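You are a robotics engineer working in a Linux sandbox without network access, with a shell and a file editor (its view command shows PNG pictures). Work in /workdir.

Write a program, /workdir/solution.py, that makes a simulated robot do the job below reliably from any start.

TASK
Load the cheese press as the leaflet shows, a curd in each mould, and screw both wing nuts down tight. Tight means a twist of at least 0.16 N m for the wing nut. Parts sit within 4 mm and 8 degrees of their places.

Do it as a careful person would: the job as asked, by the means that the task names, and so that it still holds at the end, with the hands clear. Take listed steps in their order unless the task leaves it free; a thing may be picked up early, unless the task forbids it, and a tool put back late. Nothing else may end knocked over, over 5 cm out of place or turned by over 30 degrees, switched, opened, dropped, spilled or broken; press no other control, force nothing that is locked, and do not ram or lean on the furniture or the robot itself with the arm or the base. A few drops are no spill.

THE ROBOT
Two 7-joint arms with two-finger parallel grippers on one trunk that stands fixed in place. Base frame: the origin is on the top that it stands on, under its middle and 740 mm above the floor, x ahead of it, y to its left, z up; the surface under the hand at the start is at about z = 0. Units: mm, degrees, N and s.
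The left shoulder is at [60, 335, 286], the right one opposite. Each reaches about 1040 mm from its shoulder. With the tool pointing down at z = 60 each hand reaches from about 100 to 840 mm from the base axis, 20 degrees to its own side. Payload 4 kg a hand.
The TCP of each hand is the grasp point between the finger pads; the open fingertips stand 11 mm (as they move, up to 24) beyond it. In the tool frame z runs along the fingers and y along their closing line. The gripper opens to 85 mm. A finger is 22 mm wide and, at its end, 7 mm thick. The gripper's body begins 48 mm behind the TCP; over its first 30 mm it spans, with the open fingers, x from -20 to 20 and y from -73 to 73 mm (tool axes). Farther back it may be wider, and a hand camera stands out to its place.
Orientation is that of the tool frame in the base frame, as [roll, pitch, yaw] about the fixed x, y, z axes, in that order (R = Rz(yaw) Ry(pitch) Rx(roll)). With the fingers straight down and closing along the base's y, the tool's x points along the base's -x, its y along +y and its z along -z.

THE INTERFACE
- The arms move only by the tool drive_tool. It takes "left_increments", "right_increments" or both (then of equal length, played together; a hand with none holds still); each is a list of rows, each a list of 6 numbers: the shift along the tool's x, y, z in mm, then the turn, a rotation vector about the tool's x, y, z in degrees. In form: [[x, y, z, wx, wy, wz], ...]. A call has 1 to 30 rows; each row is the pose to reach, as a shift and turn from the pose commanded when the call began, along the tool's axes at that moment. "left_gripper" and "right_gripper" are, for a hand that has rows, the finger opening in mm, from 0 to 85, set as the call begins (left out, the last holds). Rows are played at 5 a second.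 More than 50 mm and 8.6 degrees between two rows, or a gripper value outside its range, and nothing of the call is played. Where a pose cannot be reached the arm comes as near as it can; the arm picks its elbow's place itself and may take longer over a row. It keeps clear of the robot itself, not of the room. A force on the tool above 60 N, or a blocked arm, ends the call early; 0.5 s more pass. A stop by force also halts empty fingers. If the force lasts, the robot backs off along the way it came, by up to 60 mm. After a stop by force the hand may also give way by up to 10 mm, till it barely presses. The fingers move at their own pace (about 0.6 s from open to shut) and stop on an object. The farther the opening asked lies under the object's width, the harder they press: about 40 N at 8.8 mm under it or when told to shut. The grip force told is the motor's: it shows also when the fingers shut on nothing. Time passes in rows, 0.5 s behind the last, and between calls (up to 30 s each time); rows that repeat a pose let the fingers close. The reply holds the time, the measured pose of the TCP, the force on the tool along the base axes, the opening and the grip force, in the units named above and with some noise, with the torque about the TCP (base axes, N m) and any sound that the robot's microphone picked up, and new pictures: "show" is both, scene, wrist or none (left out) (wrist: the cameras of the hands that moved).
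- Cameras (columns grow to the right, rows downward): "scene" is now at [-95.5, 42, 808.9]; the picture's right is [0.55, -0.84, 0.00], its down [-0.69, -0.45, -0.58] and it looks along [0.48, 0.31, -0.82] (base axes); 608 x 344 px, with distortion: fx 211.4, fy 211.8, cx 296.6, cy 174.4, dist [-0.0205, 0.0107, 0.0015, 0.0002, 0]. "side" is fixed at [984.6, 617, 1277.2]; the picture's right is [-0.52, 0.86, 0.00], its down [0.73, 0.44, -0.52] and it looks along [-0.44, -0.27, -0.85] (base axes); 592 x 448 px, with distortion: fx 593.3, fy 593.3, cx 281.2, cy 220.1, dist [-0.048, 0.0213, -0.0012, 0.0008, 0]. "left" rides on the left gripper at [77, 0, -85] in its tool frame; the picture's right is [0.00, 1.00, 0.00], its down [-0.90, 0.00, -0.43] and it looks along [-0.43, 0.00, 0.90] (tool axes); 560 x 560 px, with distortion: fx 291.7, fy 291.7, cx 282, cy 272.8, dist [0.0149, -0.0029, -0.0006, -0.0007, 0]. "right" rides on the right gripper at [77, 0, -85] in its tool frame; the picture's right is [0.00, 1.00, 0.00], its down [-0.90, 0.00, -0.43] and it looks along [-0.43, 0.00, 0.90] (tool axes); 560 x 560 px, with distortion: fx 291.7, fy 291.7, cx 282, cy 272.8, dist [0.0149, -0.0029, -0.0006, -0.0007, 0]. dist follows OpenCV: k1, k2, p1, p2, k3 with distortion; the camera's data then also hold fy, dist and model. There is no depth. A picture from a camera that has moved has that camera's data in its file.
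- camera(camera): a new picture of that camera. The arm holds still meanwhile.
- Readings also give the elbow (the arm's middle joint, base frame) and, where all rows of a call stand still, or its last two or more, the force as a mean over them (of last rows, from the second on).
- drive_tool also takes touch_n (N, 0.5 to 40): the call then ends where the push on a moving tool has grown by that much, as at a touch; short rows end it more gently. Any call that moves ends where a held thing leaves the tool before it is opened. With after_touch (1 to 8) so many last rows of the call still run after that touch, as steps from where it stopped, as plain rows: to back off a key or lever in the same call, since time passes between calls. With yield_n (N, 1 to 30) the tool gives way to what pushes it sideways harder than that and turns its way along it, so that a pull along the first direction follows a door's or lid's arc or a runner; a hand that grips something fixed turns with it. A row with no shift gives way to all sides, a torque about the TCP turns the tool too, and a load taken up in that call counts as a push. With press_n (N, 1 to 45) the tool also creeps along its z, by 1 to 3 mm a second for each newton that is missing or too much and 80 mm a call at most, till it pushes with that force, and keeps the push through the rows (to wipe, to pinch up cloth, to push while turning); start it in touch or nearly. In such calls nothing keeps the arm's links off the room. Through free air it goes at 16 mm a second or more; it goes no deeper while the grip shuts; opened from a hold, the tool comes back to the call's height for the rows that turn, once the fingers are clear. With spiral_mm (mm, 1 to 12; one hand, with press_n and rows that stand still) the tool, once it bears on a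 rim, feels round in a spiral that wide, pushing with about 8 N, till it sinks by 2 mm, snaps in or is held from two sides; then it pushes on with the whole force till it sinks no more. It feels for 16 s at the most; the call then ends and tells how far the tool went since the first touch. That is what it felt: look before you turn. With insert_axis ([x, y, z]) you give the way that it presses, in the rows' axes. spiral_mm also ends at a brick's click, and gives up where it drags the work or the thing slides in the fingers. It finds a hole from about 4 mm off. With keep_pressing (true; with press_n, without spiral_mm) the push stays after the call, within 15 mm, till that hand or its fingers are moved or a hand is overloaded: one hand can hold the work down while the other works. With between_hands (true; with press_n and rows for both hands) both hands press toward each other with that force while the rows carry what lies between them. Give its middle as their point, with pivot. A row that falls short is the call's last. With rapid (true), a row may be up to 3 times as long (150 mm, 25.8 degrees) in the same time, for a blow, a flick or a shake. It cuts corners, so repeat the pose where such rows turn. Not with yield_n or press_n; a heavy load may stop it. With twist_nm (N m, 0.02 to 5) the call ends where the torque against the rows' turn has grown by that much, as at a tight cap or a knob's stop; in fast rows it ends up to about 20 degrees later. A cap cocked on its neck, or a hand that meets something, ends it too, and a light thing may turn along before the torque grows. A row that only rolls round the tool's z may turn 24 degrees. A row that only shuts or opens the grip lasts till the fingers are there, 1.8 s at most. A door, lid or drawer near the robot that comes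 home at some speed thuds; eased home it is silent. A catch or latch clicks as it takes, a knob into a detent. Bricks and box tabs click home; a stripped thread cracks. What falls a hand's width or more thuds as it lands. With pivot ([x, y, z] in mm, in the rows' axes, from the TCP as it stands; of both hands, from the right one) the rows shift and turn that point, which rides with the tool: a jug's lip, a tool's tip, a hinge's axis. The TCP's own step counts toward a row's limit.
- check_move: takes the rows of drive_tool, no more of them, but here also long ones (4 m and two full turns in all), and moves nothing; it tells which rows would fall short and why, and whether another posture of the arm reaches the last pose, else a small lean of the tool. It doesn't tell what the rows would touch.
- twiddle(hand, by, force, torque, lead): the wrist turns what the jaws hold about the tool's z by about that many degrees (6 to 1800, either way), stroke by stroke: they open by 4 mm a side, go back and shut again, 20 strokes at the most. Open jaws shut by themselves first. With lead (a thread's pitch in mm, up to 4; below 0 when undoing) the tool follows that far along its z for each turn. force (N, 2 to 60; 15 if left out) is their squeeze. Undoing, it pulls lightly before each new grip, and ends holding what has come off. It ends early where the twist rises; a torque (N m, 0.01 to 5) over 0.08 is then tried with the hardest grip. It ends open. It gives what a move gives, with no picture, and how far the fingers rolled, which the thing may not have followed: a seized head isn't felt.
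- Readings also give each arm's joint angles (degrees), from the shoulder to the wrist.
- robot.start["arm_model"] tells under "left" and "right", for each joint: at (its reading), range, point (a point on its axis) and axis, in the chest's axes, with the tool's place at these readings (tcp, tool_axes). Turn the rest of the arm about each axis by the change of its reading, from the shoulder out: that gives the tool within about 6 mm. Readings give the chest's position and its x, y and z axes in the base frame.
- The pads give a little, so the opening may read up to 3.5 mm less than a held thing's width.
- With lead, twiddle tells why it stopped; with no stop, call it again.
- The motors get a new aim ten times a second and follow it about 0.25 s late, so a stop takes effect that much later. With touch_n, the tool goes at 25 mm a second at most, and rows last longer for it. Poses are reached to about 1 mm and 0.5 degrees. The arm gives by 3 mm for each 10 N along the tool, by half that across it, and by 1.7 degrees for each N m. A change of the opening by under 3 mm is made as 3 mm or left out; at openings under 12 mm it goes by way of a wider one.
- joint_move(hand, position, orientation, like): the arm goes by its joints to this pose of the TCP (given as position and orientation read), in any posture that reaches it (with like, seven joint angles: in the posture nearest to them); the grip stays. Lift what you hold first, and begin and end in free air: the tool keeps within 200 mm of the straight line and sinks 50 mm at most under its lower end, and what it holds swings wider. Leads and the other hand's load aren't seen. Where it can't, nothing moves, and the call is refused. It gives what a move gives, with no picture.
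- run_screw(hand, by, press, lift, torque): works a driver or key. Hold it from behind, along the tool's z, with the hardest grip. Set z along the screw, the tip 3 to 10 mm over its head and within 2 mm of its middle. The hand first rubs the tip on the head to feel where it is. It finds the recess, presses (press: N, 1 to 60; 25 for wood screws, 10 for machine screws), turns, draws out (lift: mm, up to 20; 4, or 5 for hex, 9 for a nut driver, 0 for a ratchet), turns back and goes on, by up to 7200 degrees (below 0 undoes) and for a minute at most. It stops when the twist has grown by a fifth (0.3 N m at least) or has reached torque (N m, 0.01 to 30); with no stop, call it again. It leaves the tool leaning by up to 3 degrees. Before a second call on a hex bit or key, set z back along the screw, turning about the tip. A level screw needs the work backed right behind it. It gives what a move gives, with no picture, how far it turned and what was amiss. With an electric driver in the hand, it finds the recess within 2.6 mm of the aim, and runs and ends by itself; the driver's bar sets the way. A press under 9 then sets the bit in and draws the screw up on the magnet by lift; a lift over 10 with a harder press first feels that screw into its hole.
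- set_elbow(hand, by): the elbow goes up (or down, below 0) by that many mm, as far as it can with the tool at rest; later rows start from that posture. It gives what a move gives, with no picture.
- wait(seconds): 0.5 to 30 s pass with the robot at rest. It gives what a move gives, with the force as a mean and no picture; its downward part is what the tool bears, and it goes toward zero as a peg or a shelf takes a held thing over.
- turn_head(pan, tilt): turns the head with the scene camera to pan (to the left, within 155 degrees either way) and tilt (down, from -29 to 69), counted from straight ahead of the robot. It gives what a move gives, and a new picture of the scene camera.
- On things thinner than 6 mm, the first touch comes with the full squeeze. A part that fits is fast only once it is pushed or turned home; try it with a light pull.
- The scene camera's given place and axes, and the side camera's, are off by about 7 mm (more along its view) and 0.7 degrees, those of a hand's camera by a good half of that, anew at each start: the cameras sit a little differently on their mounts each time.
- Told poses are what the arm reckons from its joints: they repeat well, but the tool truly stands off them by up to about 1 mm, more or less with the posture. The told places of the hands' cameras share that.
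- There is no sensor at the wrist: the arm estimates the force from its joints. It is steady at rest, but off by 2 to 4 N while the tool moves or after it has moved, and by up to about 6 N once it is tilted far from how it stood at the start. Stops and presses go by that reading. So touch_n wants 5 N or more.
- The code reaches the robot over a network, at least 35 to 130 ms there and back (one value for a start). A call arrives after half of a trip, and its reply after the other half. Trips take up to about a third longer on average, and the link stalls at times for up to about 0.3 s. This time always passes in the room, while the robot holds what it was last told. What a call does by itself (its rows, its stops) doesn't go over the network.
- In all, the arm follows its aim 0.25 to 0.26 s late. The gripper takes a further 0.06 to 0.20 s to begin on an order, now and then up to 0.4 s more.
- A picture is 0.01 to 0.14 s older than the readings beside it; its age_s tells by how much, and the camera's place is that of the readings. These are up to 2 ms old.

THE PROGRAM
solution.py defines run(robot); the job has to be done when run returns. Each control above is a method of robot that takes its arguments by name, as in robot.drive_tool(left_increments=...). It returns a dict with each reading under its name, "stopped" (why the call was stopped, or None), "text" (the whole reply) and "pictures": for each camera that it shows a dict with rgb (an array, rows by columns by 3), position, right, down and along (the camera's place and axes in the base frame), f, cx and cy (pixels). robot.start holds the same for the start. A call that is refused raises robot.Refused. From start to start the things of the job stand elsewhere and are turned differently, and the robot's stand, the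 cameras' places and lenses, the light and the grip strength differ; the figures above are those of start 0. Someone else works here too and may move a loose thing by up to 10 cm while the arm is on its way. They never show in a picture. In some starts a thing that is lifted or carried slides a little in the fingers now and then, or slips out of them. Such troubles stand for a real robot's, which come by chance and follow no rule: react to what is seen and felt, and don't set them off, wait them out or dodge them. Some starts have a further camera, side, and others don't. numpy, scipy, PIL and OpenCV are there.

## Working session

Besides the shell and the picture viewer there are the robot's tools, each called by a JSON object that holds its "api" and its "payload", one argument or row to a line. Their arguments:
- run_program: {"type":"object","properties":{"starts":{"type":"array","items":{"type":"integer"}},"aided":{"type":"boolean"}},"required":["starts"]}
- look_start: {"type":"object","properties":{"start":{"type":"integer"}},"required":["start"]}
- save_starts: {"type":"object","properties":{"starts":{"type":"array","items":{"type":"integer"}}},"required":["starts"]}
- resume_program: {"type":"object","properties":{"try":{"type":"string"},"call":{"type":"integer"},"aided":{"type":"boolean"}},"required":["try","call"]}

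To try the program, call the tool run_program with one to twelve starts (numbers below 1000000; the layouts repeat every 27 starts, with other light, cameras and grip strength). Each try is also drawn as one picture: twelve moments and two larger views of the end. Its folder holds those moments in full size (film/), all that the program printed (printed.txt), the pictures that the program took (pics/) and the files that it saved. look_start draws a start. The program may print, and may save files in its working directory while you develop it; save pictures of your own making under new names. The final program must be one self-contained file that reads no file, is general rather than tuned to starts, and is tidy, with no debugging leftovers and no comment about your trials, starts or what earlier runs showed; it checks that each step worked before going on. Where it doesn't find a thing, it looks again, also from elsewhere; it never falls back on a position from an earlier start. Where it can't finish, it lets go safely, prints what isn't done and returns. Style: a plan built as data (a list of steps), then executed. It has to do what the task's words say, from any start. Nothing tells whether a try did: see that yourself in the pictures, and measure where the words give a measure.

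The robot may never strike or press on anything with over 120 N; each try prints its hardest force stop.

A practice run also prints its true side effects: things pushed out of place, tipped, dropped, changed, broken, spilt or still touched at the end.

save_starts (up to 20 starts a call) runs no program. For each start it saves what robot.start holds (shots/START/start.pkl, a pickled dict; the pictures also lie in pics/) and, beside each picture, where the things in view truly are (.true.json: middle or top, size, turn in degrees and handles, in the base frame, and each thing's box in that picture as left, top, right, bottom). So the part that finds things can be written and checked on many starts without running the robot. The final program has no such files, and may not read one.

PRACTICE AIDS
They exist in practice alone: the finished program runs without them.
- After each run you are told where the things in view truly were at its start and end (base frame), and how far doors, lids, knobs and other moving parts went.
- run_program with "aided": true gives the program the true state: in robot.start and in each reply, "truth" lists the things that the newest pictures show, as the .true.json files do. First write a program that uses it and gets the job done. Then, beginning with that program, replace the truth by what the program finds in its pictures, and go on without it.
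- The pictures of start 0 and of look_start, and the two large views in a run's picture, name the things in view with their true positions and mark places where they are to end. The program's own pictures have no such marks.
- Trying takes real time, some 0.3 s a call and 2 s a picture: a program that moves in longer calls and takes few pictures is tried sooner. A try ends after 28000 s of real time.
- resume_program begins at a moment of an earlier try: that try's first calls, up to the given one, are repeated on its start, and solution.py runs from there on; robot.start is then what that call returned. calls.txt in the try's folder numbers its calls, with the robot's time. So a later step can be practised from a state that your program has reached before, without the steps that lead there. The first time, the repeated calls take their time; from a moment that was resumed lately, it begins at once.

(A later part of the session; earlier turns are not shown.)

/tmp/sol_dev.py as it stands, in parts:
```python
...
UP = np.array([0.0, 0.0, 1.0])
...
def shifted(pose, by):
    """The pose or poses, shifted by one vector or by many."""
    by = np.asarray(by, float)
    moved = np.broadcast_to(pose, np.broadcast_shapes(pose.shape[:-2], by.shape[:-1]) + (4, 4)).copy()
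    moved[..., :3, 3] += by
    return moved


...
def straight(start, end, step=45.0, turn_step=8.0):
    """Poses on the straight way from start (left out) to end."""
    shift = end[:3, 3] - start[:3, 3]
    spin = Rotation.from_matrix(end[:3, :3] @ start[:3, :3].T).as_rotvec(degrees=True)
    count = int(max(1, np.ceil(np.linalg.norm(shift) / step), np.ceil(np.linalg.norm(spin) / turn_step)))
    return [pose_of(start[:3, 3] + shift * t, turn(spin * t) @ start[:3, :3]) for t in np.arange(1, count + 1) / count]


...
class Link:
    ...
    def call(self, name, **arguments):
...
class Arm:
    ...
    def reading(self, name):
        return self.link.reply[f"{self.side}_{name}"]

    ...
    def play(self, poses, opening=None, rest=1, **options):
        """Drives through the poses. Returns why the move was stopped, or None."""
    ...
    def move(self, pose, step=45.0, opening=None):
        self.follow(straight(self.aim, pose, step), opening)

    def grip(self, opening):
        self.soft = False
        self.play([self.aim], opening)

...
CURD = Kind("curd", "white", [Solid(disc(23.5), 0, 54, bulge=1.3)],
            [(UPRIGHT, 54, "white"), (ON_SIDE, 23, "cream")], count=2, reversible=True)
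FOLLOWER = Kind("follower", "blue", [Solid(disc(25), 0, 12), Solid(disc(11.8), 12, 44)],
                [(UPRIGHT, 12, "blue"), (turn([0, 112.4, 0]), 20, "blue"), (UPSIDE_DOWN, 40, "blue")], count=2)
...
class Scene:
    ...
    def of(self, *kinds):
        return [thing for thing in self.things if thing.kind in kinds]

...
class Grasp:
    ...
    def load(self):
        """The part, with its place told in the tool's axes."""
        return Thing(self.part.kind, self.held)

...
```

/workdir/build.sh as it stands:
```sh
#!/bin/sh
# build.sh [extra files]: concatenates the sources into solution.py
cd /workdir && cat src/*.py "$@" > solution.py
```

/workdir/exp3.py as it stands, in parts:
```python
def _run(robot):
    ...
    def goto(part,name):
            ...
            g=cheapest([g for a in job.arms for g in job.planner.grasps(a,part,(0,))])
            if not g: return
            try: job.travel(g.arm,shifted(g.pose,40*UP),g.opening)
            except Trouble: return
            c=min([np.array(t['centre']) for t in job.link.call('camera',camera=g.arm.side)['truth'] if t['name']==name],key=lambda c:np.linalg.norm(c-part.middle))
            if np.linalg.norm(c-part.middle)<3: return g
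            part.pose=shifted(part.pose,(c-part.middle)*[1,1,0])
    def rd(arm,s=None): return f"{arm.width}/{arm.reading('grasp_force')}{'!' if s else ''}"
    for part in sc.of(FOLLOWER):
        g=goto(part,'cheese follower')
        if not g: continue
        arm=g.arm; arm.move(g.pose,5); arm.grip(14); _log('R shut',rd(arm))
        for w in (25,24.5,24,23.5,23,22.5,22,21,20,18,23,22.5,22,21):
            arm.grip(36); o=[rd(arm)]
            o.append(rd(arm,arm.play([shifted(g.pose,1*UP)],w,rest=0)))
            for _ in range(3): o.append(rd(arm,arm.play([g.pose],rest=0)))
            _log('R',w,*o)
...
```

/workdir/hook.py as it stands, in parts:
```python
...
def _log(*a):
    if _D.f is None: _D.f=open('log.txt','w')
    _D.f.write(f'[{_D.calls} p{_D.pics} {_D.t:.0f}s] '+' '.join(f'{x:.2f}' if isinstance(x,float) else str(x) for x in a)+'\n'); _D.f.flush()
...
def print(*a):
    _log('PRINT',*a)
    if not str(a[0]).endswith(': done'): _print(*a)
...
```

{"api": "run_program", "payload": {
  "starts": [48,59,69,76],
  "aided": true
}}

```text
start 48: the program ran to its end; ended at 213 s after 330 calls; force stops 0; side effects: none; picture: runs/042_start48/film.png
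truly, at the start (base frame, mm): cheese press base middle [493.0, 189.0, 109.0], turned 7.0 degrees; whey tray middle [245.0, 504.0, 10.0], turned -177.0 degrees; pressing bar middle [145.0, -127.0, 10.0], turned -64.0 degrees; cheese mould middle [361.0, 713.0, 35.0], turned -21.0 degrees; fresh curd middle [254.0, 646.0, 27.0], turned -173.0 degrees; cheese follower middle [174.0, 148.0, 22.0], turned 101.0 degrees; coil spring middle [398.0, -317.0, 20.0], turned 159.0 degrees; thick washer middle [430.0, -54.0, 4.0], turned -95.0 degrees; cheese mould middle [602.0, 476.0, 35.0], turned -176.0 degrees; fresh curd middle [394.0, 367.0, 27.0], turned 117.0 degrees; cheese follower middle [294.0, 303.0, 22.0], turned 76.0 degrees; coil spring middle [452.0, 23.0, 20.0], turned 96.0 degrees; thick washer middle [422.0, -191.0, 4.0], turned -151.0 degrees; wing nut middle [257.0, 87.0, 10.0], turned 102.0 degrees; wing nut middle [494.0, -158.0, 10.0], turned 57.0 degrees; slate board middle [494.0, 473.0, 4.0], turned -90.0 degrees
truly, at the end (base frame, mm): cheese press base middle [493.0, 189.0, 109.0], turned 7.0 degrees; whey tray middle [245.0, 504.0, 10.0], turned -177.0 degrees; pressing bar middle [145.0, -127.0, 10.0], turned -64.0 degrees; cheese mould middle [361.0, 713.0, 35.0], turned -21.0 degrees; fresh curd middle [256.0, 646.0, 27.0], turned -171.0 degrees; cheese follower middle [174.0, 148.0, 22.0], turned 104.0 degrees; coil spring middle [398.0, -317.0, 20.0], turned 159.0 degrees; thick washer middle [430.0, -54.0, 4.0], turned -95.0 degrees; cheese mould middle [602.0, 476.0, 35.0], turned -176.0 degrees; fresh curd middle [395.0, 367.0, 27.0], turned 117.0 degrees; cheese follower middle [294.0, 303.0, 22.0], turned 76.0 degrees; coil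 spring middle [452.0, 23.0, 20.0], turned 96.0 degrees; thick washer middle [422.0, -191.0, 4.0], turned -151.0 degrees; wing nut middle [257.0, 87.0, 10.0], turned 102.0 degrees; wing nut middle [494.0, -158.0, 10.0], turned 57.0 degrees; slate board middle [494.0, 473.0, 4.0], turned -90.0 degrees

start 59: the program ran to its end; ended at 219 s after 333 calls; force stops 0; side effects: none; picture: runs/042_start59/film.png
truly, at the start (base frame, mm): cheese press base middle [550.0, -134.0, 109.0], turned 91.0 degrees; whey tray middle [202.0, -196.0, 10.0], turned 145.0 degrees; pressing bar middle [793.0, -164.0, 10.0], turned 7.0 degrees; cheese mould middle [17.0, 112.0, 35.0], turned -110.0 degrees; fresh curd middle [253.0, 108.0, 35.0], turned 131.0 degrees; cheese follower middle [422.0, 0.0, 22.0], turned -22.0 degrees; coil spring middle [396.0, -168.0, 20.0], turned 105.0 degrees; thick washer middle [698.0, -26.0, 12.0], turned -54.0 degrees; cheese mould middle [128.0, 19.0, 35.0], turned 28.0 degrees; fresh curd middle [438.0, 257.0, 27.0], turned -38.0 degrees; cheese follower middle [492.0, 150.0, 22.0], turned 129.0 degrees; coil spring middle [784.0, -95.0, 20.0], turned 9.0 degrees; thick washer middle [708.0, -261.0, 4.0], turned -103.0 degrees; wing nut middle [796.0, 20.0, 10.0], turned 8.0 degrees; wing nut middle [994.0, -93.0, 10.0], turned -88.0 degrees; slate board middle [201.0, 123.0, 4.0], turned -4.0 degrees
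truly, at the end (base frame, mm): cheese press base middle [550.0, -134.0, 109.0], turned 91.0 degrees; whey tray middle [202.0, -196.0, 10.0], turned 145.0 degrees; pressing bar middle [793.0, -164.0, 10.0], turned 7.0 degrees; cheese mould middle [17.0, 112.0, 35.0], turned -110.0 degrees; fresh curd middle [254.0, 108.0, 35.0], turned 135.0 degrees; cheese follower middle [423.0, 0.0, 22.0], turned -21.0 degrees; coil spring middle [396.0, -168.0, 20.0], turned 105.0 degrees; thick washer middle [698.0, -26.0, 12.0], turned -54.0 degrees; cheese mould middle [128.0, 19.0, 35.0], turned 28.0 degrees; fresh curd middle [440.0, 257.0, 27.0], turned -39.0 degrees; cheese follower middle [492.0, 150.0, 22.0], turned 129.0 degrees; coil spring middle [784.0, -95.0, 20.0], turned 9.0 degrees; thick washer middle [708.0, -261.0, 4.0], turned -103.0 degrees; wing nut middle [796.0, 20.0, 10.0], turned 8.0 degrees; wing nut middle [994.0, -93.0, 10.0], turned -88.0 degrees; slate board middle [201.0, 123.0, 4.0], turned -4.0 degrees

start 69: the program ran to its end; ended at 205 s after 326 calls; force stops 0; side effects: none; picture: runs/042_start69/film.png
truly, at the start (base frame, mm): cheese press base middle [333.0, -115.0, 109.0], turned -84.0 degrees; whey tray middle [118.0, 147.0, 10.0], turned 93.0 degrees; pressing bar middle [304.0, -446.0, 10.0], turned 110.0 degrees; cheese mould middle [256.0, 321.0, 35.0], turned 8.0 degrees; fresh curd middle [467.0, 390.0, 27.0], turned -104.0 degrees; cheese follower middle [453.0, -6.0, 22.0], turned 84.0 degrees; coil spring middle [458.0, -344.0, 20.0], turned 8.0 degrees; thick washer middle [173.0, -444.0, 4.0], turned 75.0 degrees; cheese mould middle [358.0, 140.0, 35.0], turned -115.0 degrees; fresh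 curd middle [612.0, 57.0, 27.0], turned -44.0 degrees; cheese follower middle [477.0, -84.0, 22.0], turned -109.0 degrees; coil spring middle [509.0, -194.0, 20.0], turned -113.0 degrees; thick washer middle [418.0, -535.0, 11.0], turned -42.0 degrees; wing nut middle [166.0, -197.0, 10.0], turned 106.0 degrees; wing nut middle [520.0, -408.0, 10.0], turned -19.0 degrees; leaflet middle [671.0, -344.0, 133.0], turned -83.0 degrees
truly, at the end (base frame, mm): cheese press base middle [333.0, -115.0, 109.0], turned -84.0 degrees; whey tray middle [118.0, 147.0, 10.0], turned 93.0 degrees; pressing bar middle [304.0, -446.0, 10.0], turned 110.0 degrees; cheese mould middle [256.0, 321.0, 35.0], turned 8.0 degrees; fresh curd middle [468.0, 390.0, 27.0], turned -102.0 degrees; cheese follower middle [453.0, -6.0, 22.0], turned 83.0 degrees; coil spring middle [458.0, -344.0, 20.0], turned 8.0 degrees; thick washer middle [173.0, -444.0, 4.0], turned 75.0 degrees; cheese mould middle [358.0, 140.0, 35.0], turned -115.0 degrees; fresh curd middle [613.0, 57.0, 27.0], turned -45.0 degrees; cheese follower middle [477.0, -84.0, 22.0], turned -109.0 degrees; coil spring middle [509.0, -194.0, 20.0], turned -113.0 degrees; thick washer middle [418.0, -535.0, 11.0], turned -42.0 degrees; wing nut middle [166.0, -197.0, 10.0], turned 106.0 degrees; wing nut middle [520.0, -408.0, 10.0], turned -19.0 degrees; slate board middle [460.0, 236.0, 4.0], turned -83.0 degrees

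start 76: the program ran to its end; ended at 214 s after 327 calls; force stops 0; side effects: none; picture: runs/042_start76/film.png
truly, at the start (base frame, mm): cheese press base middle [248.0, -103.0, 109.0], turned -83.0 degrees; whey tray middle [212.0, 154.0, 10.0], turned -168.0 degrees; pressing bar middle [324.0, -476.0, 10.0], turned 99.0 degrees; cheese mould middle [237.0, 276.0, 35.0], turned 148.0 degrees; fresh curd middle [478.0, 322.0, 27.0], turned -73.0 degrees; cheese follower middle [489.0, 55.0, 22.0], turned -165.0 degrees; coil spring middle [413.0, -163.0, 20.0], turned 122.0 degrees; thick washer middle [413.0, -396.0, 12.0], turned 148.0 degrees; cheese mould middle [364.0, 352.0, 35.0], turned 84.0 degrees; fresh curd middle [580.0, 136.0, 27.0], turned -60.0 degrees; cheese follower middle [412.0, -11.0, 22.0], turned 68.0 degrees; coil spring middle [509.0, -571.0, 20.0], turned 86.0 degrees; thick washer middle [366.0, -284.0, 4.0], turned 71.0 degrees; wing nut middle [488.0, -229.0, 10.0], turned -111.0 degrees; wing nut middle [210.0, -341.0, 10.0], turned 54.0 degrees; leaflet middle [678.0, -445.0, 133.0], turned -79.0 degrees
truly, at the end (base frame, mm): cheese press base middle [248.0, -103.0, 109.0], turned -83.0 degrees; whey tray middle [212.0, 154.0, 10.0], turned -168.0 degrees; pressing bar middle [324.0, -476.0, 10.0], turned 99.0 degrees; cheese mould middle [237.0, 276.0, 35.0], turned 148.0 degrees; fresh curd middle [481.0, 322.0, 27.0], turned -73.0 degrees; cheese follower middle [489.0, 55.0, 22.0], turned -165.0 degrees; coil spring middle [413.0, -163.0, 20.0], turned 122.0 degrees; thick washer middle [413.0, -396.0, 12.0], turned 148.0 degrees; cheese mould middle [364.0, 352.0, 35.0], turned 84.0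 degrees; fresh curd middle [605.0, 210.0, 27.0], turned -63.0 degrees; cheese follower middle [412.0, -11.0, 22.0], turned 68.0 degrees; coil spring middle [509.0, -571.0, 20.0], turned 86.0 degrees; thick washer middle [366.0, -284.0, 4.0], turned 71.0 degrees; wing nut middle [488.0, -229.0, 10.0], turned -111.0 degrees; wing nut middle [210.0, -341.0, 10.0], turned 54.0 degrees; slate board middle [438.0, 184.0, 4.0], turned -79.0 degrees
```

```bash
cd /workdir; for s in 48 59 69 76; do echo == $s; grep -E '\] [RC] ' runs/042_start$s/log.txt | sed -E 's/^\[[^]]*\] //' | cut -c1-110 | awk -v s=$s '(s==48||s==69||$1=="C")'; done
```

```text
== 48
R shut 23.7/19.3
R 25 36.3/0.0 25.3/0.1 25.3/0.2 25.3/0.0 25.3/0.1
R 24.50 36.3/0.1 24.4/0.1 24.4/0.0 24.4/0.0 24.4/0.0
R 24 36.3/0.0 24.4/0.1 24.4/0.1 24.4/0.0 24.4/0.1
R 23.50 36.3/0.0 23.7/0.1 23.7/0.1 23.7/0.0 23.7/0.1
R 23 36.3/0.1 23.7/0.1 23.7/0.3 23.7/0.0 23.7/0.0
R 22.50 36.3/0.1 23.2/1.6 23.2/1.9 23.2/1.4 23.2/2.2
R 22 36.3/0.0 23.2/1.8 23.2/1.7 23.2/1.9 23.2/1.5
R 21 36.1/0.0 23.2/3.7 23.2/4.3 23.2/3.5 23.2/3.6
R 20 36.1/0.0 23.2/6.2 23.2/6.0 23.2/5.5 23.2/5.6
R 18 35.6/0.0 23.2/21.0 23.2/20.9 23.2/20.5 23.2/21.2
R 23 36.3/0.1 23.2/0.1 23.2/0.1 23.2/0.1 23.2/0.1
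R 22.50 36.3/0.1 23.2/1.1 23.2/0.8 23.2/1.5 23.2/1.4
R 22 36.1/0.1 23.2/2.7 23.2/1.7 23.2/1.8 23.2/2.3
R 21 36.1/0.1 23.2/3.4 23.2/4.0 23.2/4.0 23.2/3.6
C new
C 3 70.4/0.1 38.0/11.9 43.7/3.7! 42.1/2.9 42.1/2.5 | 129.30  
C 17 69.9/0.1 40.0/0.0 42.8/1.4 42.8/2.7 42.8/2.4 | 135.40  
C 31 70.8/0.1 40.7/4.5 40.7/4.0 40.7/3.4 40.7/4.0 | 141.50  
C 45 70.4/0.0 42.8/2.7 42.8/2.4 42.8/2.3 42.8/2.2 | 147.50  
C 59 70.8/0.0 38.0/12.6 44.4/4.8! 43.2/1.8! 44.9/0.4! | 153.60  
C 73 70.4/0.0 42.3/2.0 42.3/2.4 42.3/1.9 42.3/2.1 | 160.50  
C new
C 88 70.4/0.1 43.2/3.9 42.3/3.5 42.3/3.6 42.3/3.5 | 176.80  
C 102 70.4/0.0 41.2/6.1 40.7/5.5 40.7/5.2 40.7/5.4 | 182.90  
C 116 70.8/0.1 41.2/5.6 41.2/5.2 41.2/5.2 41.2/5.0 | 188.90  
C 130 69.9/0.0 41.2/5.8 40.7/5.1 40.7/5.2 40.7/5.1 | 195.00  
C 144 70.8/0.1 43.7/0.3 44.9/6.6! 42.8/2.5 42.8/2.5 | 201.30  
C 158 70.4/0.0 38.4/14.2 43.7/4.5! 42.8/2.5 42.8/2.0 | 207.10  
== 59
C new
C 3 69.9/0.0 38.0/15.2 42.9/7.4! 43.3/5.0! 42.6/1.8 | 123.10  
C 17 70.3/0.1 37.6/14.2 42.2/2.7 42.2/2.5 42.2/2.9 | 129.50  
C 31 70.7/0.0 41.4/3.3 41.4/2.9 41.4/2.3 41.4/2.8 | 135.60  
C 45 70.3/0.0 42.6/2.3 42.6/1.1 42.6/1.9 42.6/1.8 | 141.70  
C 59 69.9/0.1 38.4/0.1 45.6/3.1! 42.6/1.8 42.6/2.6 | 148.00  
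C 73 70.3/0.0 38.0/0.0 42.9/1.8! 42.9/1.7 42.9/1.9 | 155.10  
C new
C 88 70.3/0.0 42.9/3.6 43.3/3.6 43.3/3.3 43.3/3.2 | 182.30  
C 102 70.7/0.0 38.4/15.6 42.9/3.4! 42.6/2.5 42.6/2.6 | 188.40  
C 116 70.3/0.0 42.6/2.4 42.6/2.5 42.6/1.9 42.6/1.9 | 194.60  
C 130 70.3/0.1 37.2/13.0 42.9/1.1! 42.9/1.5 42.9/1.2 | 200.90  
C 144 69.5/0.1 37.6/13.9 41.4/2.9! 41.4/2.6 41.4/2.6 | 206.80  
C 158 70.3/0.1 38.0/14.8 43.3/3.6! 42.6/1.7 42.6/1.8 | 212.80  
== 69
R shut 23.7/29.3
R 25 36.5/0.2 25.6/0.0 25.6/0.1 25.6/0.0 25.6/0.0
R 24.50 36.5/0.1 24.3/0.1 24.3/0.0 24.3/0.1 24.3/0.2
R 24 36.5/0.1 24.3/0.0 24.3/0.1 24.3/0.0 24.3/0.1
R 23.50 36.5/0.0 24.0/1.2 24.0/0.5 24.0/1.3 24.0/1.3
R 23 35.5/0.0 24.0/2.5 24.0/2.5 24.0/2.4 24.0/2.8
R 22.50 36.5/0.1 24.0/2.9 24.0/3.0 24.0/3.0 24.0/2.8
R 22 36.5/0.2 23.7/17.0 23.7/16.7 23.7/17.2 23.7/16.9
R 21 35.5/0.0 23.7/18.6 23.7/18.1 23.7/17.8 23.7/17.9
R 20 35.5/0.1 23.7/17.7 23.7/18.1 23.7/17.8 23.7/18.2
R 18 35.5/0.1 23.7/25.4 23.7/25.1 23.7/25.3 23.7/25.4
R 23 36.5/0.1 24.0/1.2 24.0/0.6 24.0/0.5 24.0/0.4
R 22.50 35.5/0.0 24.0/2.0 24.0/2.2 24.0/2.1 24.0/2.4
R 22 36.5/0.1 23.7/17.3 23.7/17.0 23.7/16.9 23.7/17.0
R 21 35.5/0.0 23.7/17.4 23.7/18.3 23.7/17.7 23.7/18.1
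C new
C 3 70.7/0.0 42.9/3.4 42.9/3.4 42.9/3.4 42.9/3.1 | 117.20  
C 17 70.7/0.0 42.9/3.1 42.9/3.6 42.9/3.3 42.9/3.2 | 123.50  
C 31 70.7/0.2 42.9/3.7 42.9/3.1 42.9/4.0 42.9/3.5 | 129.80  
C 45 70.7/0.1 41.6/5.1 41.6/5.1 41.6/4.1 41.6/5.1 | 136.20  
C 59 70.4/0.0 41.6/5.1 41.6/4.6 41.6/4.7 41.6/4.2 | 142.50  
C 73 70.4/0.0 41.3/5.6 41.3/5.6 41.3/5.9 41.3/5.0 | 148.90  
C new
C 88 70.1/0.0 40.6/5.7 40.6/5.4 40.6/5.6 40.6/5.8 | 166.40  
C 102 70.7/0.1 42.9/2.6 42.9/3.2 42.9/3.2 42.9/3.5 | 172.70  
C 116 70.4/0.0 42.9/3.2 42.9/3.1 42.9/2.9 42.9/3.2 | 179.00  
C 130 70.4/0.1 42.9/3.5 42.9/2.8 42.9/3.2 42.9/3.1 | 185.50  
C 144 70.4/0.0 42.2/2.9 42.2/2.6 42.2/2.6 42.2/3.0 | 191.80  
C 158 70.4/0.0 42.2/2.8 42.2/3.4 42.2/3.0 42.2/2.8 | 198.10  
== 76
C new
C 3 70.6/0.1 39.4/19.1 42.9/2.8 42.9/2.3 42.9/3.1 | 115.50  
C 17 70.6/0.0 42.5/2.6 42.5/2.3 42.5/2.2 42.5/2.6 | 122.70  
C 31 70.6/0.1 42.5/2.3 42.5/2.5 42.5/2.4 42.5/2.1 | 130.10  
C 45 70.6/0.1 42.5/2.5 42.5/2.9 42.5/2.1 42.5/2.3 | 137.20  
C 59 70.6/0.0 37.4/14.2 42.9/1.7! 42.9/1.6 42.9/1.7 | 144.40  
C 73 71.0/0.2 42.5/1.0 42.5/1.2 42.5/2.0 42.5/2.3 | 151.40  
C new
C 89 70.6/0.0 37.8/16.1 41.7/3.6 41.7/3.5 41.7/2.7 | 170.10  
C 103 70.6/0.0 42.5/1.9 42.5/2.3 42.5/1.6 42.5/2.4 | 177.30  
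C 117 70.6/0.0 42.5/2.4 42.5/2.8 42.5/2.6 42.5/3.0 | 184.60  
C 131 70.6/0.0 42.1/4.7 42.5/2.6 42.5/1.9 42.5/1.5 | 191.80  
C 145 70.6/0.1 41.7/2.9 41.7/3.0 41.7/3.5 41.7/2.9 | 198.90  
C 159 71.0/0.0 42.5/2.1 42.5/2.2 42.5/1.9 42.5/1.8 | 206.60  
```

```bash
cd /workdir && ls runs/042_start59/pics | head -8; cat runs/042_start59/pics/005_*.json | head -c 600; python - <<'E'
import glob,cv2,numpy as np
F=sorted(glob.glob('/workdir/runs/042_start59/pics/*.png'))
F=[f for f in F if 4<=int(f.split('/')[-1][:3])<=15]
I=[cv2.imread(f)[230:520,120:440] for f in F]
cv2.imwrite('/workdir/v/a.png',np.vstack([np.hstack(I[i:i+4]) for i in(0,4,8)]))
E
```

```text
000_left.json
000_left.png
000_right.json
000_right.png
000_scene.json
000_scene.png
000_side.json
000_side.pngcat: 'runs/042_start59/pics/005_*.json': No such file or directory
Traceback (most recent call last):
  File "<stdin>", line 5, in <module>
ValueError: need at least one array to concatenate
```

View /workdir/v/a.png

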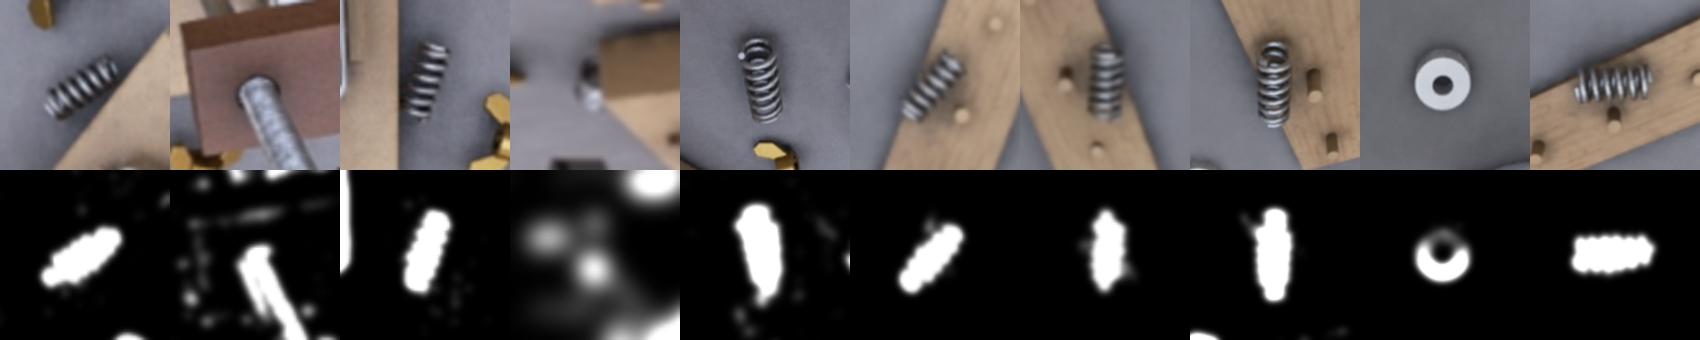

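```bash
cd /workdir && ls runs/042_start59/pics | wc -l; ls runs/042_start59/pics | sed -n 9,16p;  ls runs/042_start59/pics | tail -3; grep -n "def view" -A8 st.py | head -30
```

```text
352
001_scene.json
001_scene.png
013_left.json
013_left.png
111_right.json
111_right.png
116_right.json
116_right.png
357_left.png
358_left.json
358_left.png
12:    def view(s,pic):
13-        x=s.by[pic]; f=s.files[pic-1]; assert x['side'] in f,(f,x['side'])
14-        eye=s.eyes[x['side']]; eye.mount=x['mount'].copy(); v=View(picture(f),eye,x['tool']); v.x=x
15-        if x['held']: v.load=[Thing(KINDS[x['held'][0]],x['tool']@x['held'][1])]
16-        return v
17-    def scene(s,pic):
18-        sc=Scene([np.array([60,335,286.]),np.array([60,-335,286.])])
19-        for k,p,n in s.by[pic]['things']:
20-            t=Thing(KINDS[k],p.copy()); sc.things.append(t)
```

```bash
cd /workdir && cat runs/042_start59/pics/116_right.json | tr -d ' \n' | head -c 500; python - <<'E'
import glob,cv2,numpy as np
F=sorted(glob.glob('/workdir/runs/042_start59/pics/*.png'))
F=[f for f in F if 116<=int(f.split('/')[-1][:3])<=127]
I=[cv2.imread(f)[230:520,120:440] for f in F]
cv2.imwrite('/workdir/v/a.png',np.vstack([np.hstack(I[i:i+4]) for i in(0,4,8)]))
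E
```

```text
{"position":[329.5,106.7,153.9],"right":[-0.0023,-1.0,-0.0016],"down":[-0.9039,0.0015,0.4277],"along":[-0.4277,0.0024,-0.9039],"f":291.7,"cx":282.0,"cy":272.8,"fy":291.7,"dist":[0.0149,-0.0029,-0.0006,-0.0007,0],"model":"radial","age_s":0.046}
```

View /workdir/v/a.png

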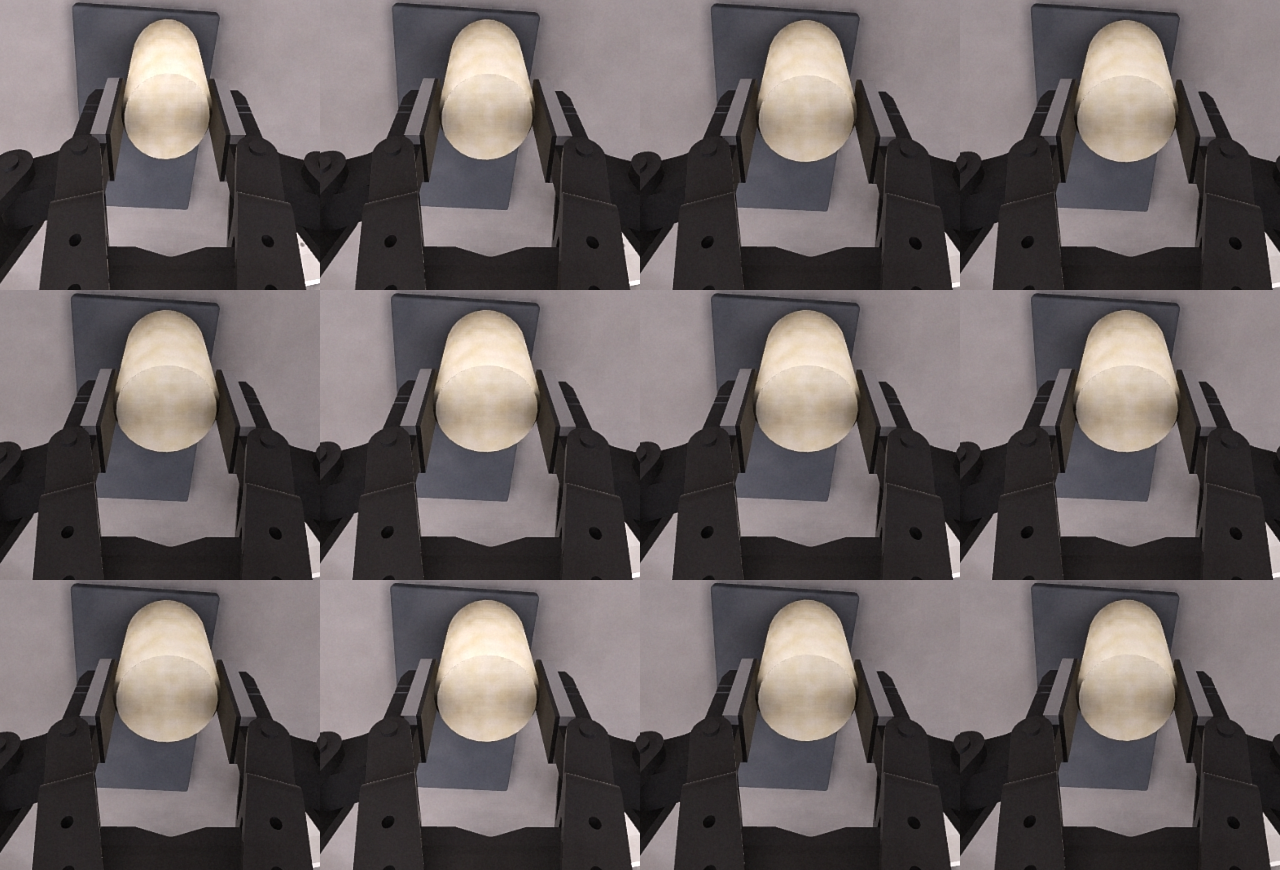

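```bash
cd /workdir && cat > fw.py <<'E'
import glob,cv2,numpy as np,pickle,sys
for run in sorted(glob.glob(f'runs/{sys.argv[1]}*')):
    T=pickle.load(open(run+'/trail.pkl','rb')); F={int(f.split('/')[-1][:3]):f for f in glob.glob(run+'/pics/*.png') if 'scene' not in f and '000_' not in f}
    K=sorted(F); k=0; out=[]; print(run)
    ref=cv2.imread('runs/042_start59/pics/123_right.png',0).astype(np.float32)
    tl,tr=ref[450:490,165:210],ref[450:490,372:417]
    for t in T:
        if t['name']=='camera':
            im=cv2.imread(F[K[k]],0).astype(np.float32); k+=1; s=t['args']['camera']
            a=cv2.minMaxLoc(cv2.matchTemplate(im[420:530,120:260],tl,cv2.TM_CCOEFF_NORMED))[3][0]; b=cv2.minMaxLoc(cv2.matchTemplate(im[420:530,320:460],tr,cv2.TM_CCOEFF_NORMED))[3][0]
            out.append(f'{43+(b+200-a-207)*.37:.1f}')
        elif t['name']=='drive_tool':
            s='left' if 'left_gripper' in t['args'] else 'right' if 'right_gripper' in t['args'] else locals().get('s','left')
            if s+'_gripper' in t['args']:
                if len(out)>12: print(*out)
                out=[]
            out.append(f"[{t[s+'_gripper_width']}/{t[s+'_grasp_force']}{'!'*bool(t['stopped'])}]")
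E
python fw.py 042_start59; python fw.py 042_start48;  python fw.py 042_start76 | head -8
```

```text
runs/042_start59
[38.0/15.2] 37.1 40.8 43.0 43.0 43.0 43.0 43.0 43.0 43.0 42.3 41.5 40.8 40.8 38.6 [42.9/7.4!] [43.3/5.0!] [42.6/1.8]
[37.6/14.2] 36.3 43.7 43.7 43.7 43.7 43.7 43.0 42.3 41.9 41.5 40.8 40.8 40.8 40.8 [42.2/2.7] [42.2/2.5] [42.2/2.9]
[41.4/3.3] 40.8 40.8 40.8 40.8 40.4 40.4 40.4 40.8 40.4 40.4 40.4 40.8 40.4 40.8 [41.4/2.9] [41.4/2.3] [41.4/2.8]
[42.6/2.3] 40.8 40.8 40.8 40.8 40.8 40.8 40.8 40.8 40.8 40.8 40.8 40.8 40.8 40.8 [42.6/1.1] [42.6/1.9] [42.6/1.8]
[38.4/0.1] 42.3 42.6 42.3 41.5 41.5 41.5 41.5 41.5 41.5 41.5 41.5 41.5 41.5 41.5 [45.6/3.1!] [42.6/1.8] [42.6/2.6]
[38.0/0.0] 42.3 43.7 40.8 41.5 41.5 41.5 41.5 41.5 41.5 41.5 41.5 41.5 41.5 41.5 [42.9/1.8!] [42.9/1.7] [42.9/1.9]
[42.9/3.6] 40.4 40.4 40.4 40.4 40.4 40.4 40.4 40.4 40.4 40.4 40.4 40.4 40.4 40.4 [43.3/3.6] [43.3/3.3] [43.3/3.2]
[38.4/15.6] 36.0 36.0 41.9 41.9 41.9 41.9 41.9 41.9 41.9 41.9 41.1 40.4 40.4 39.7 [42.9/3.4!] [42.6/2.5] [42.6/2.6]
[42.6/2.4] 40.0 40.0 40.0 40.0 40.0 40.0 40.0 40.0 40.0 40.0 40.0 40.0 40.0 40.0 [42.6/2.5] [42.6/1.9] [42.6/1.9]
[37.2/13.0] 41.1 41.5 41.5 40.4 40.4 40.4 40.4 40.4 40.4 40.4 40.4 40.4 40.4 40.4 [42.9/1.1!] [42.9/1.5] [42.9/1.2]
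[37.6/13.9] 36.0 41.1 41.1 38.9 38.9 38.9 38.9 38.9 38.9 38.9 38.9 38.9 38.9 38.9 [41.4/2.9!] [41.4/2.6] [41.4/2.6]
[38.0/14.8] 36.0 39.7 43.0 42.6 42.6 42.6 41.1 41.1 41.1 40.4 40.0 38.9 38.2 36.7 [43.3/3.6!] [42.6/1.7] [42.6/1.8]
runs/042_start48
[38.0/11.9] 52.2 58.5 24.1 24.1 41.9 24.5 24.9 34.5 34.5 24.9 23.8 23.8 56.7 56.7 [43.7/3.7!] [42.1/2.9] [42.1/2.5]
[40.0/0.0] 34.5 34.9 35.2 34.9 58.5 57.8 24.1 23.8 24.1 23.8 23.8 57.4 57.4 57.8 [42.8/1.4] [42.8/2.7] [42.8/2.4]
[40.7/4.5] 55.2 55.6 55.6 55.6 54.8 55.2 55.6 55.6 55.6 55.6 55.6 55.6 55.6 55.6 [40.7/4.0] [40.7/3.4] [40.7/4.0]
[42.8/2.7] 57.8 57.8 57.4 57.4 23.8 57.8 57.8 57.4 23.8 57.4 57.4 57.1 57.4 57.1 [42.8/2.4] [42.8/2.3] [42.8/2.2]
[38.0/12.6] 52.2 24.1 52.2 24.5 24.5 24.5 34.5 69.6 34.9 70.0 24.1 23.8 56.7 23.4 [44.4/4.8!] [43.2/1.8!] [44.9/0.4!]
[42.3/2.0] 23.4 23.4 57.4 57.1 23.4 57.1 23.4 57.1 23.4 57.1 23.4 23.8 23.4 23.8 [42.3/2.4] [42.3/1.9] [42.3/2.1]
[43.2/3.9] 23.8 24.1 24.1 23.8 23.4 23.4 23.8 23.4 23.4 23.8 23.4 23.4 23.4 25.2 [42.3/3.5] [42.3/3.6] [42.3/3.5]
[41.2/6.1] 22.6 23.4 23.0 23.0 22.6 22.6 22.6 23.0 23.8 22.6 23.0 55.2 22.6 22.6 [40.7/5.5] [40.7/5.2] [40.7/5.4]
[41.2/5.6] 23.0 24.5 23.0 56.3 24.5 22.6 23.4 23.8 24.5 23.4 24.1 23.8 23.8 23.0 [41.2/5.2] [41.2/5.2] [41.2/5.0]
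[41.2/5.8] 23.8 23.0 22.6 23.4 22.6 24.1 22.6 22.6 23.0 23.0 55.2 22.6 23.0 22.6 [40.7/5.1] [40.7/5.2] [40.7/5.1]
[43.7/0.3] 24.5 24.5 24.5 24.5 24.5 25.2 24.9 24.5 23.8 24.1 23.8 23.4 22.3 21.5 [44.9/6.6!] [42.8/2.5] [42.8/2.5]
[38.4/14.2] 52.6 21.2 24.9 24.9 24.9 25.2 24.5 24.5 23.8 23.8 23.4 23.4 22.6 54.5 [43.7/4.5!] [42.8/2.5] [42.8/2.0]
runs/042_start76
[39.4/19.1] 39.7 44.9 46.3 46.3 44.1 43.7 43.4 43.4 43.4 43.4 43.4 43.4 43.4 43.4 [42.9/2.8] [42.9/2.3] [42.9/3.1]
[42.5/2.6] 43.4 43.4 43.4 43.4 43.4 43.4 43.4 43.4 43.4 43.4 43.4 43.4 43.4 43.4 [42.5/2.3] [42.5/2.2] [42.5/2.6]
[42.5/2.3] 43.4 43.0 43.4 43.0 43.0 43.0 43.4 43.4 43.4 43.4 43.4 43.4 43.4 43.4 [42.5/2.5] [42.5/2.4] [42.5/2.1]
[42.5/2.5] 43.0 43.4 43.0 43.0 43.0 43.0 43.0 43.4 43.0 43.0 43.0 43.0 43.0 43.0 [42.5/2.9] [42.5/2.1] [42.5/2.3]
[37.4/14.2] 38.2 45.6 45.6 44.1 43.7 43.4 42.6 40.4 38.2 39.7 43.0 43.0 43.4 43.4 [42.9/1.7!] [42.9/1.6] [42.9/1.7]
[42.5/1.0] 43.4 43.0 43.0 43.0 43.0 43.0 43.4 43.0 43.0 43.4 43.0 43.0 43.0 43.0 [42.5/1.2] [42.5/2.0] [42.5/2.3]
[37.8/16.1] 38.9 45.2 45.2 44.9 45.6 45.6 44.1 43.0 42.6 42.6 42.6 42.6 42.6 42.6 [41.7/3.6] [41.7/3.5] [41.7/2.7]
```

```bash
cd /workdir && for s in 59 76; do echo == $s; grep -E '\] [R] ' runs/042_start$s/log.txt | sed -E 's/^\[[^]]*\] //' | cut -c1-110 | sed -n '1p;5,20p'; done; python - <<'E'
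import pickle
for s in(48,59,69,76):
    T=pickle.load(open(f'/workdir/runs/042_start{s}/trail.pkl','rb'))
    print(s,[ (k[0],v) for t in T for k,v in t['args'].items() if 'gripper' in k and v in(14,41.7)])
E
```

```text
== 59
R shut 23.6/22.9
R 23.50 36.5/0.0 23.6/0.8 23.6/0.1 23.6/0.2 23.6/0.4
R 23 36.9/0.0 23.6/2.0 23.6/1.9 23.6/2.4 23.6/1.7
R 22.50 36.5/0.1 23.6/2.2 23.6/2.4 23.6/2.4 23.6/2.5
R 22 36.5/0.1 23.6/16.9 23.6/26.2 23.6/26.4 23.6/26.0
R 21 36.5/0.0 23.6/15.5 23.6/15.9 23.6/16.3 23.6/15.9
R 20 36.5/0.0 23.6/15.7 23.6/15.6 23.6/15.6 23.6/16.3
R 18 36.5/0.0 23.6/21.2 23.6/20.8 23.6/20.4 23.6/20.9
R 23 36.5/0.0 23.6/0.5 23.6/0.8 23.6/0.5 23.6/0.6
R 22.50 36.9/0.1 23.6/2.1 23.6/1.9 23.6/2.2 23.6/2.4
R 22 36.5/0.0 23.6/26.3 23.6/26.0 23.6/26.0 23.6/26.0
R 21 36.5/0.0 23.6/16.3 23.6/15.7 23.6/16.6 23.6/15.5
== 76
R shut 23.0/23.0
R 23.50 35.9/0.0 23.0/0.1 23.0/0.1 23.0/0.1 23.0/0.1
R 23 35.9/0.1 23.0/0.0 23.0/0.0 23.0/0.1 23.0/0.1
R 22.50 36.3/0.0 23.0/2.7 23.0/2.0 23.0/2.2 23.0/2.3
R 22 35.9/0.0 23.0/1.9 23.0/2.8 23.0/2.2 23.0/2.9
R 21 35.9/0.1 23.0/18.0 23.0/17.8 23.0/17.6 23.0/17.8
R 20 36.3/0.1 23.0/18.1 23.0/18.5 23.0/18.2 23.0/18.3
R 18 36.3/0.0 23.0/18.7 23.0/18.9 23.0/18.8 23.0/18.7
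R 23 36.3/0.1 23.0/0.1 23.0/0.0 23.0/0.1 23.0/0.1
R 22.50 36.3/0.0 23.0/2.3 23.0/2.1 23.0/1.5 23.0/1.5
R 22 35.9/0.1 23.0/2.8 23.0/2.5 23.0/2.4 23.0/2.9
R 21 35.9/0.1 23.0/18.7 23.0/18.0 23.0/18.0 23.0/18.2
48 [('r', 14.0), ('l', 41.7), ('l', 41.7), ('l', 41.7), ('l', 41.7), ('l', 41.7), ('l', 41.7), ('l', 41.7), ('l', 41.7), ('l', 41.7), ('l', 41.7), ('l', 41.7), ('l', 41.7)]
59 [('l', 14.0), ('r', 41.7), ('r', 41.7), ('r', 41.7), ('r', 41.7), ('r', 41.7), ('r', 41.7), ('l', 41.7), ('l', 41.7), ('l', 41.7), ('l', 41.7), ('l', 41.7), ('l', 41.7)]
69 [('l', 14.0), ('l', 41.7), ('l', 41.7), ('l', 41.7), ('l', 41.7), ('l', 41.7), ('l', 41.7), ('l', 41.7), ('l', 41.7), ('l', 41.7), ('l', 41.7), ('l', 41.7), ('l', 41.7)]
76 [('l', 14.0), ('l', 41.7), ('l', 41.7), ('l', 41.7), ('l', 41.7), ('l', 41.7), ('l', 41.7), ('l', 41.7), ('l', 41.7), ('l', 41.7), ('l', 41.7), ('l', 41.7), ('l', 41.7)]
```

```bash
cd /workdir && python - <<'E'
s=open('/workdir/exp3.py').read()
s=s[:s.index("    for part in sc.of(FOLLOWER)")]+'''    for k,part in enumerate(sc.of(CURD)):
        g=goto(part,'fresh curd')
        if not g: continue
        arm=g.arm; p=shifted(g.pose,-2*UP); arm.move(p,5); _log('C new',k,arm.side)
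        for n in range(14):
            arm.play([p],63); o=[]
            if k==0:
                o.append(rd(arm,arm.play(straight(p,shifted(p,8*UP),2),42.6)))
            else:
                o.append(rd(arm,arm.play([shifted(p,1*UP)],42.6,rest=0)))
                if not(41<arm.width<44.3 and 1<arm.reading('grasp_force')<7): _log('C',*o,'OPEN'); continue
                o.append(rd(arm,arm.play(straight(arm.aim,shifted(p,8*UP),4))))
            for _ in range(3): job.link.call('wait',seconds=0.5); o.append(rd(arm))
            arm.play([p]); _log('C',*o)
        arm.grip(63); arm.move(shifted(g.pose,100*UP))
'''
open('/workdir/exp4.py','w').write(s)
E
./build.sh hook.py exp4.py
```

```text
(no output)
```

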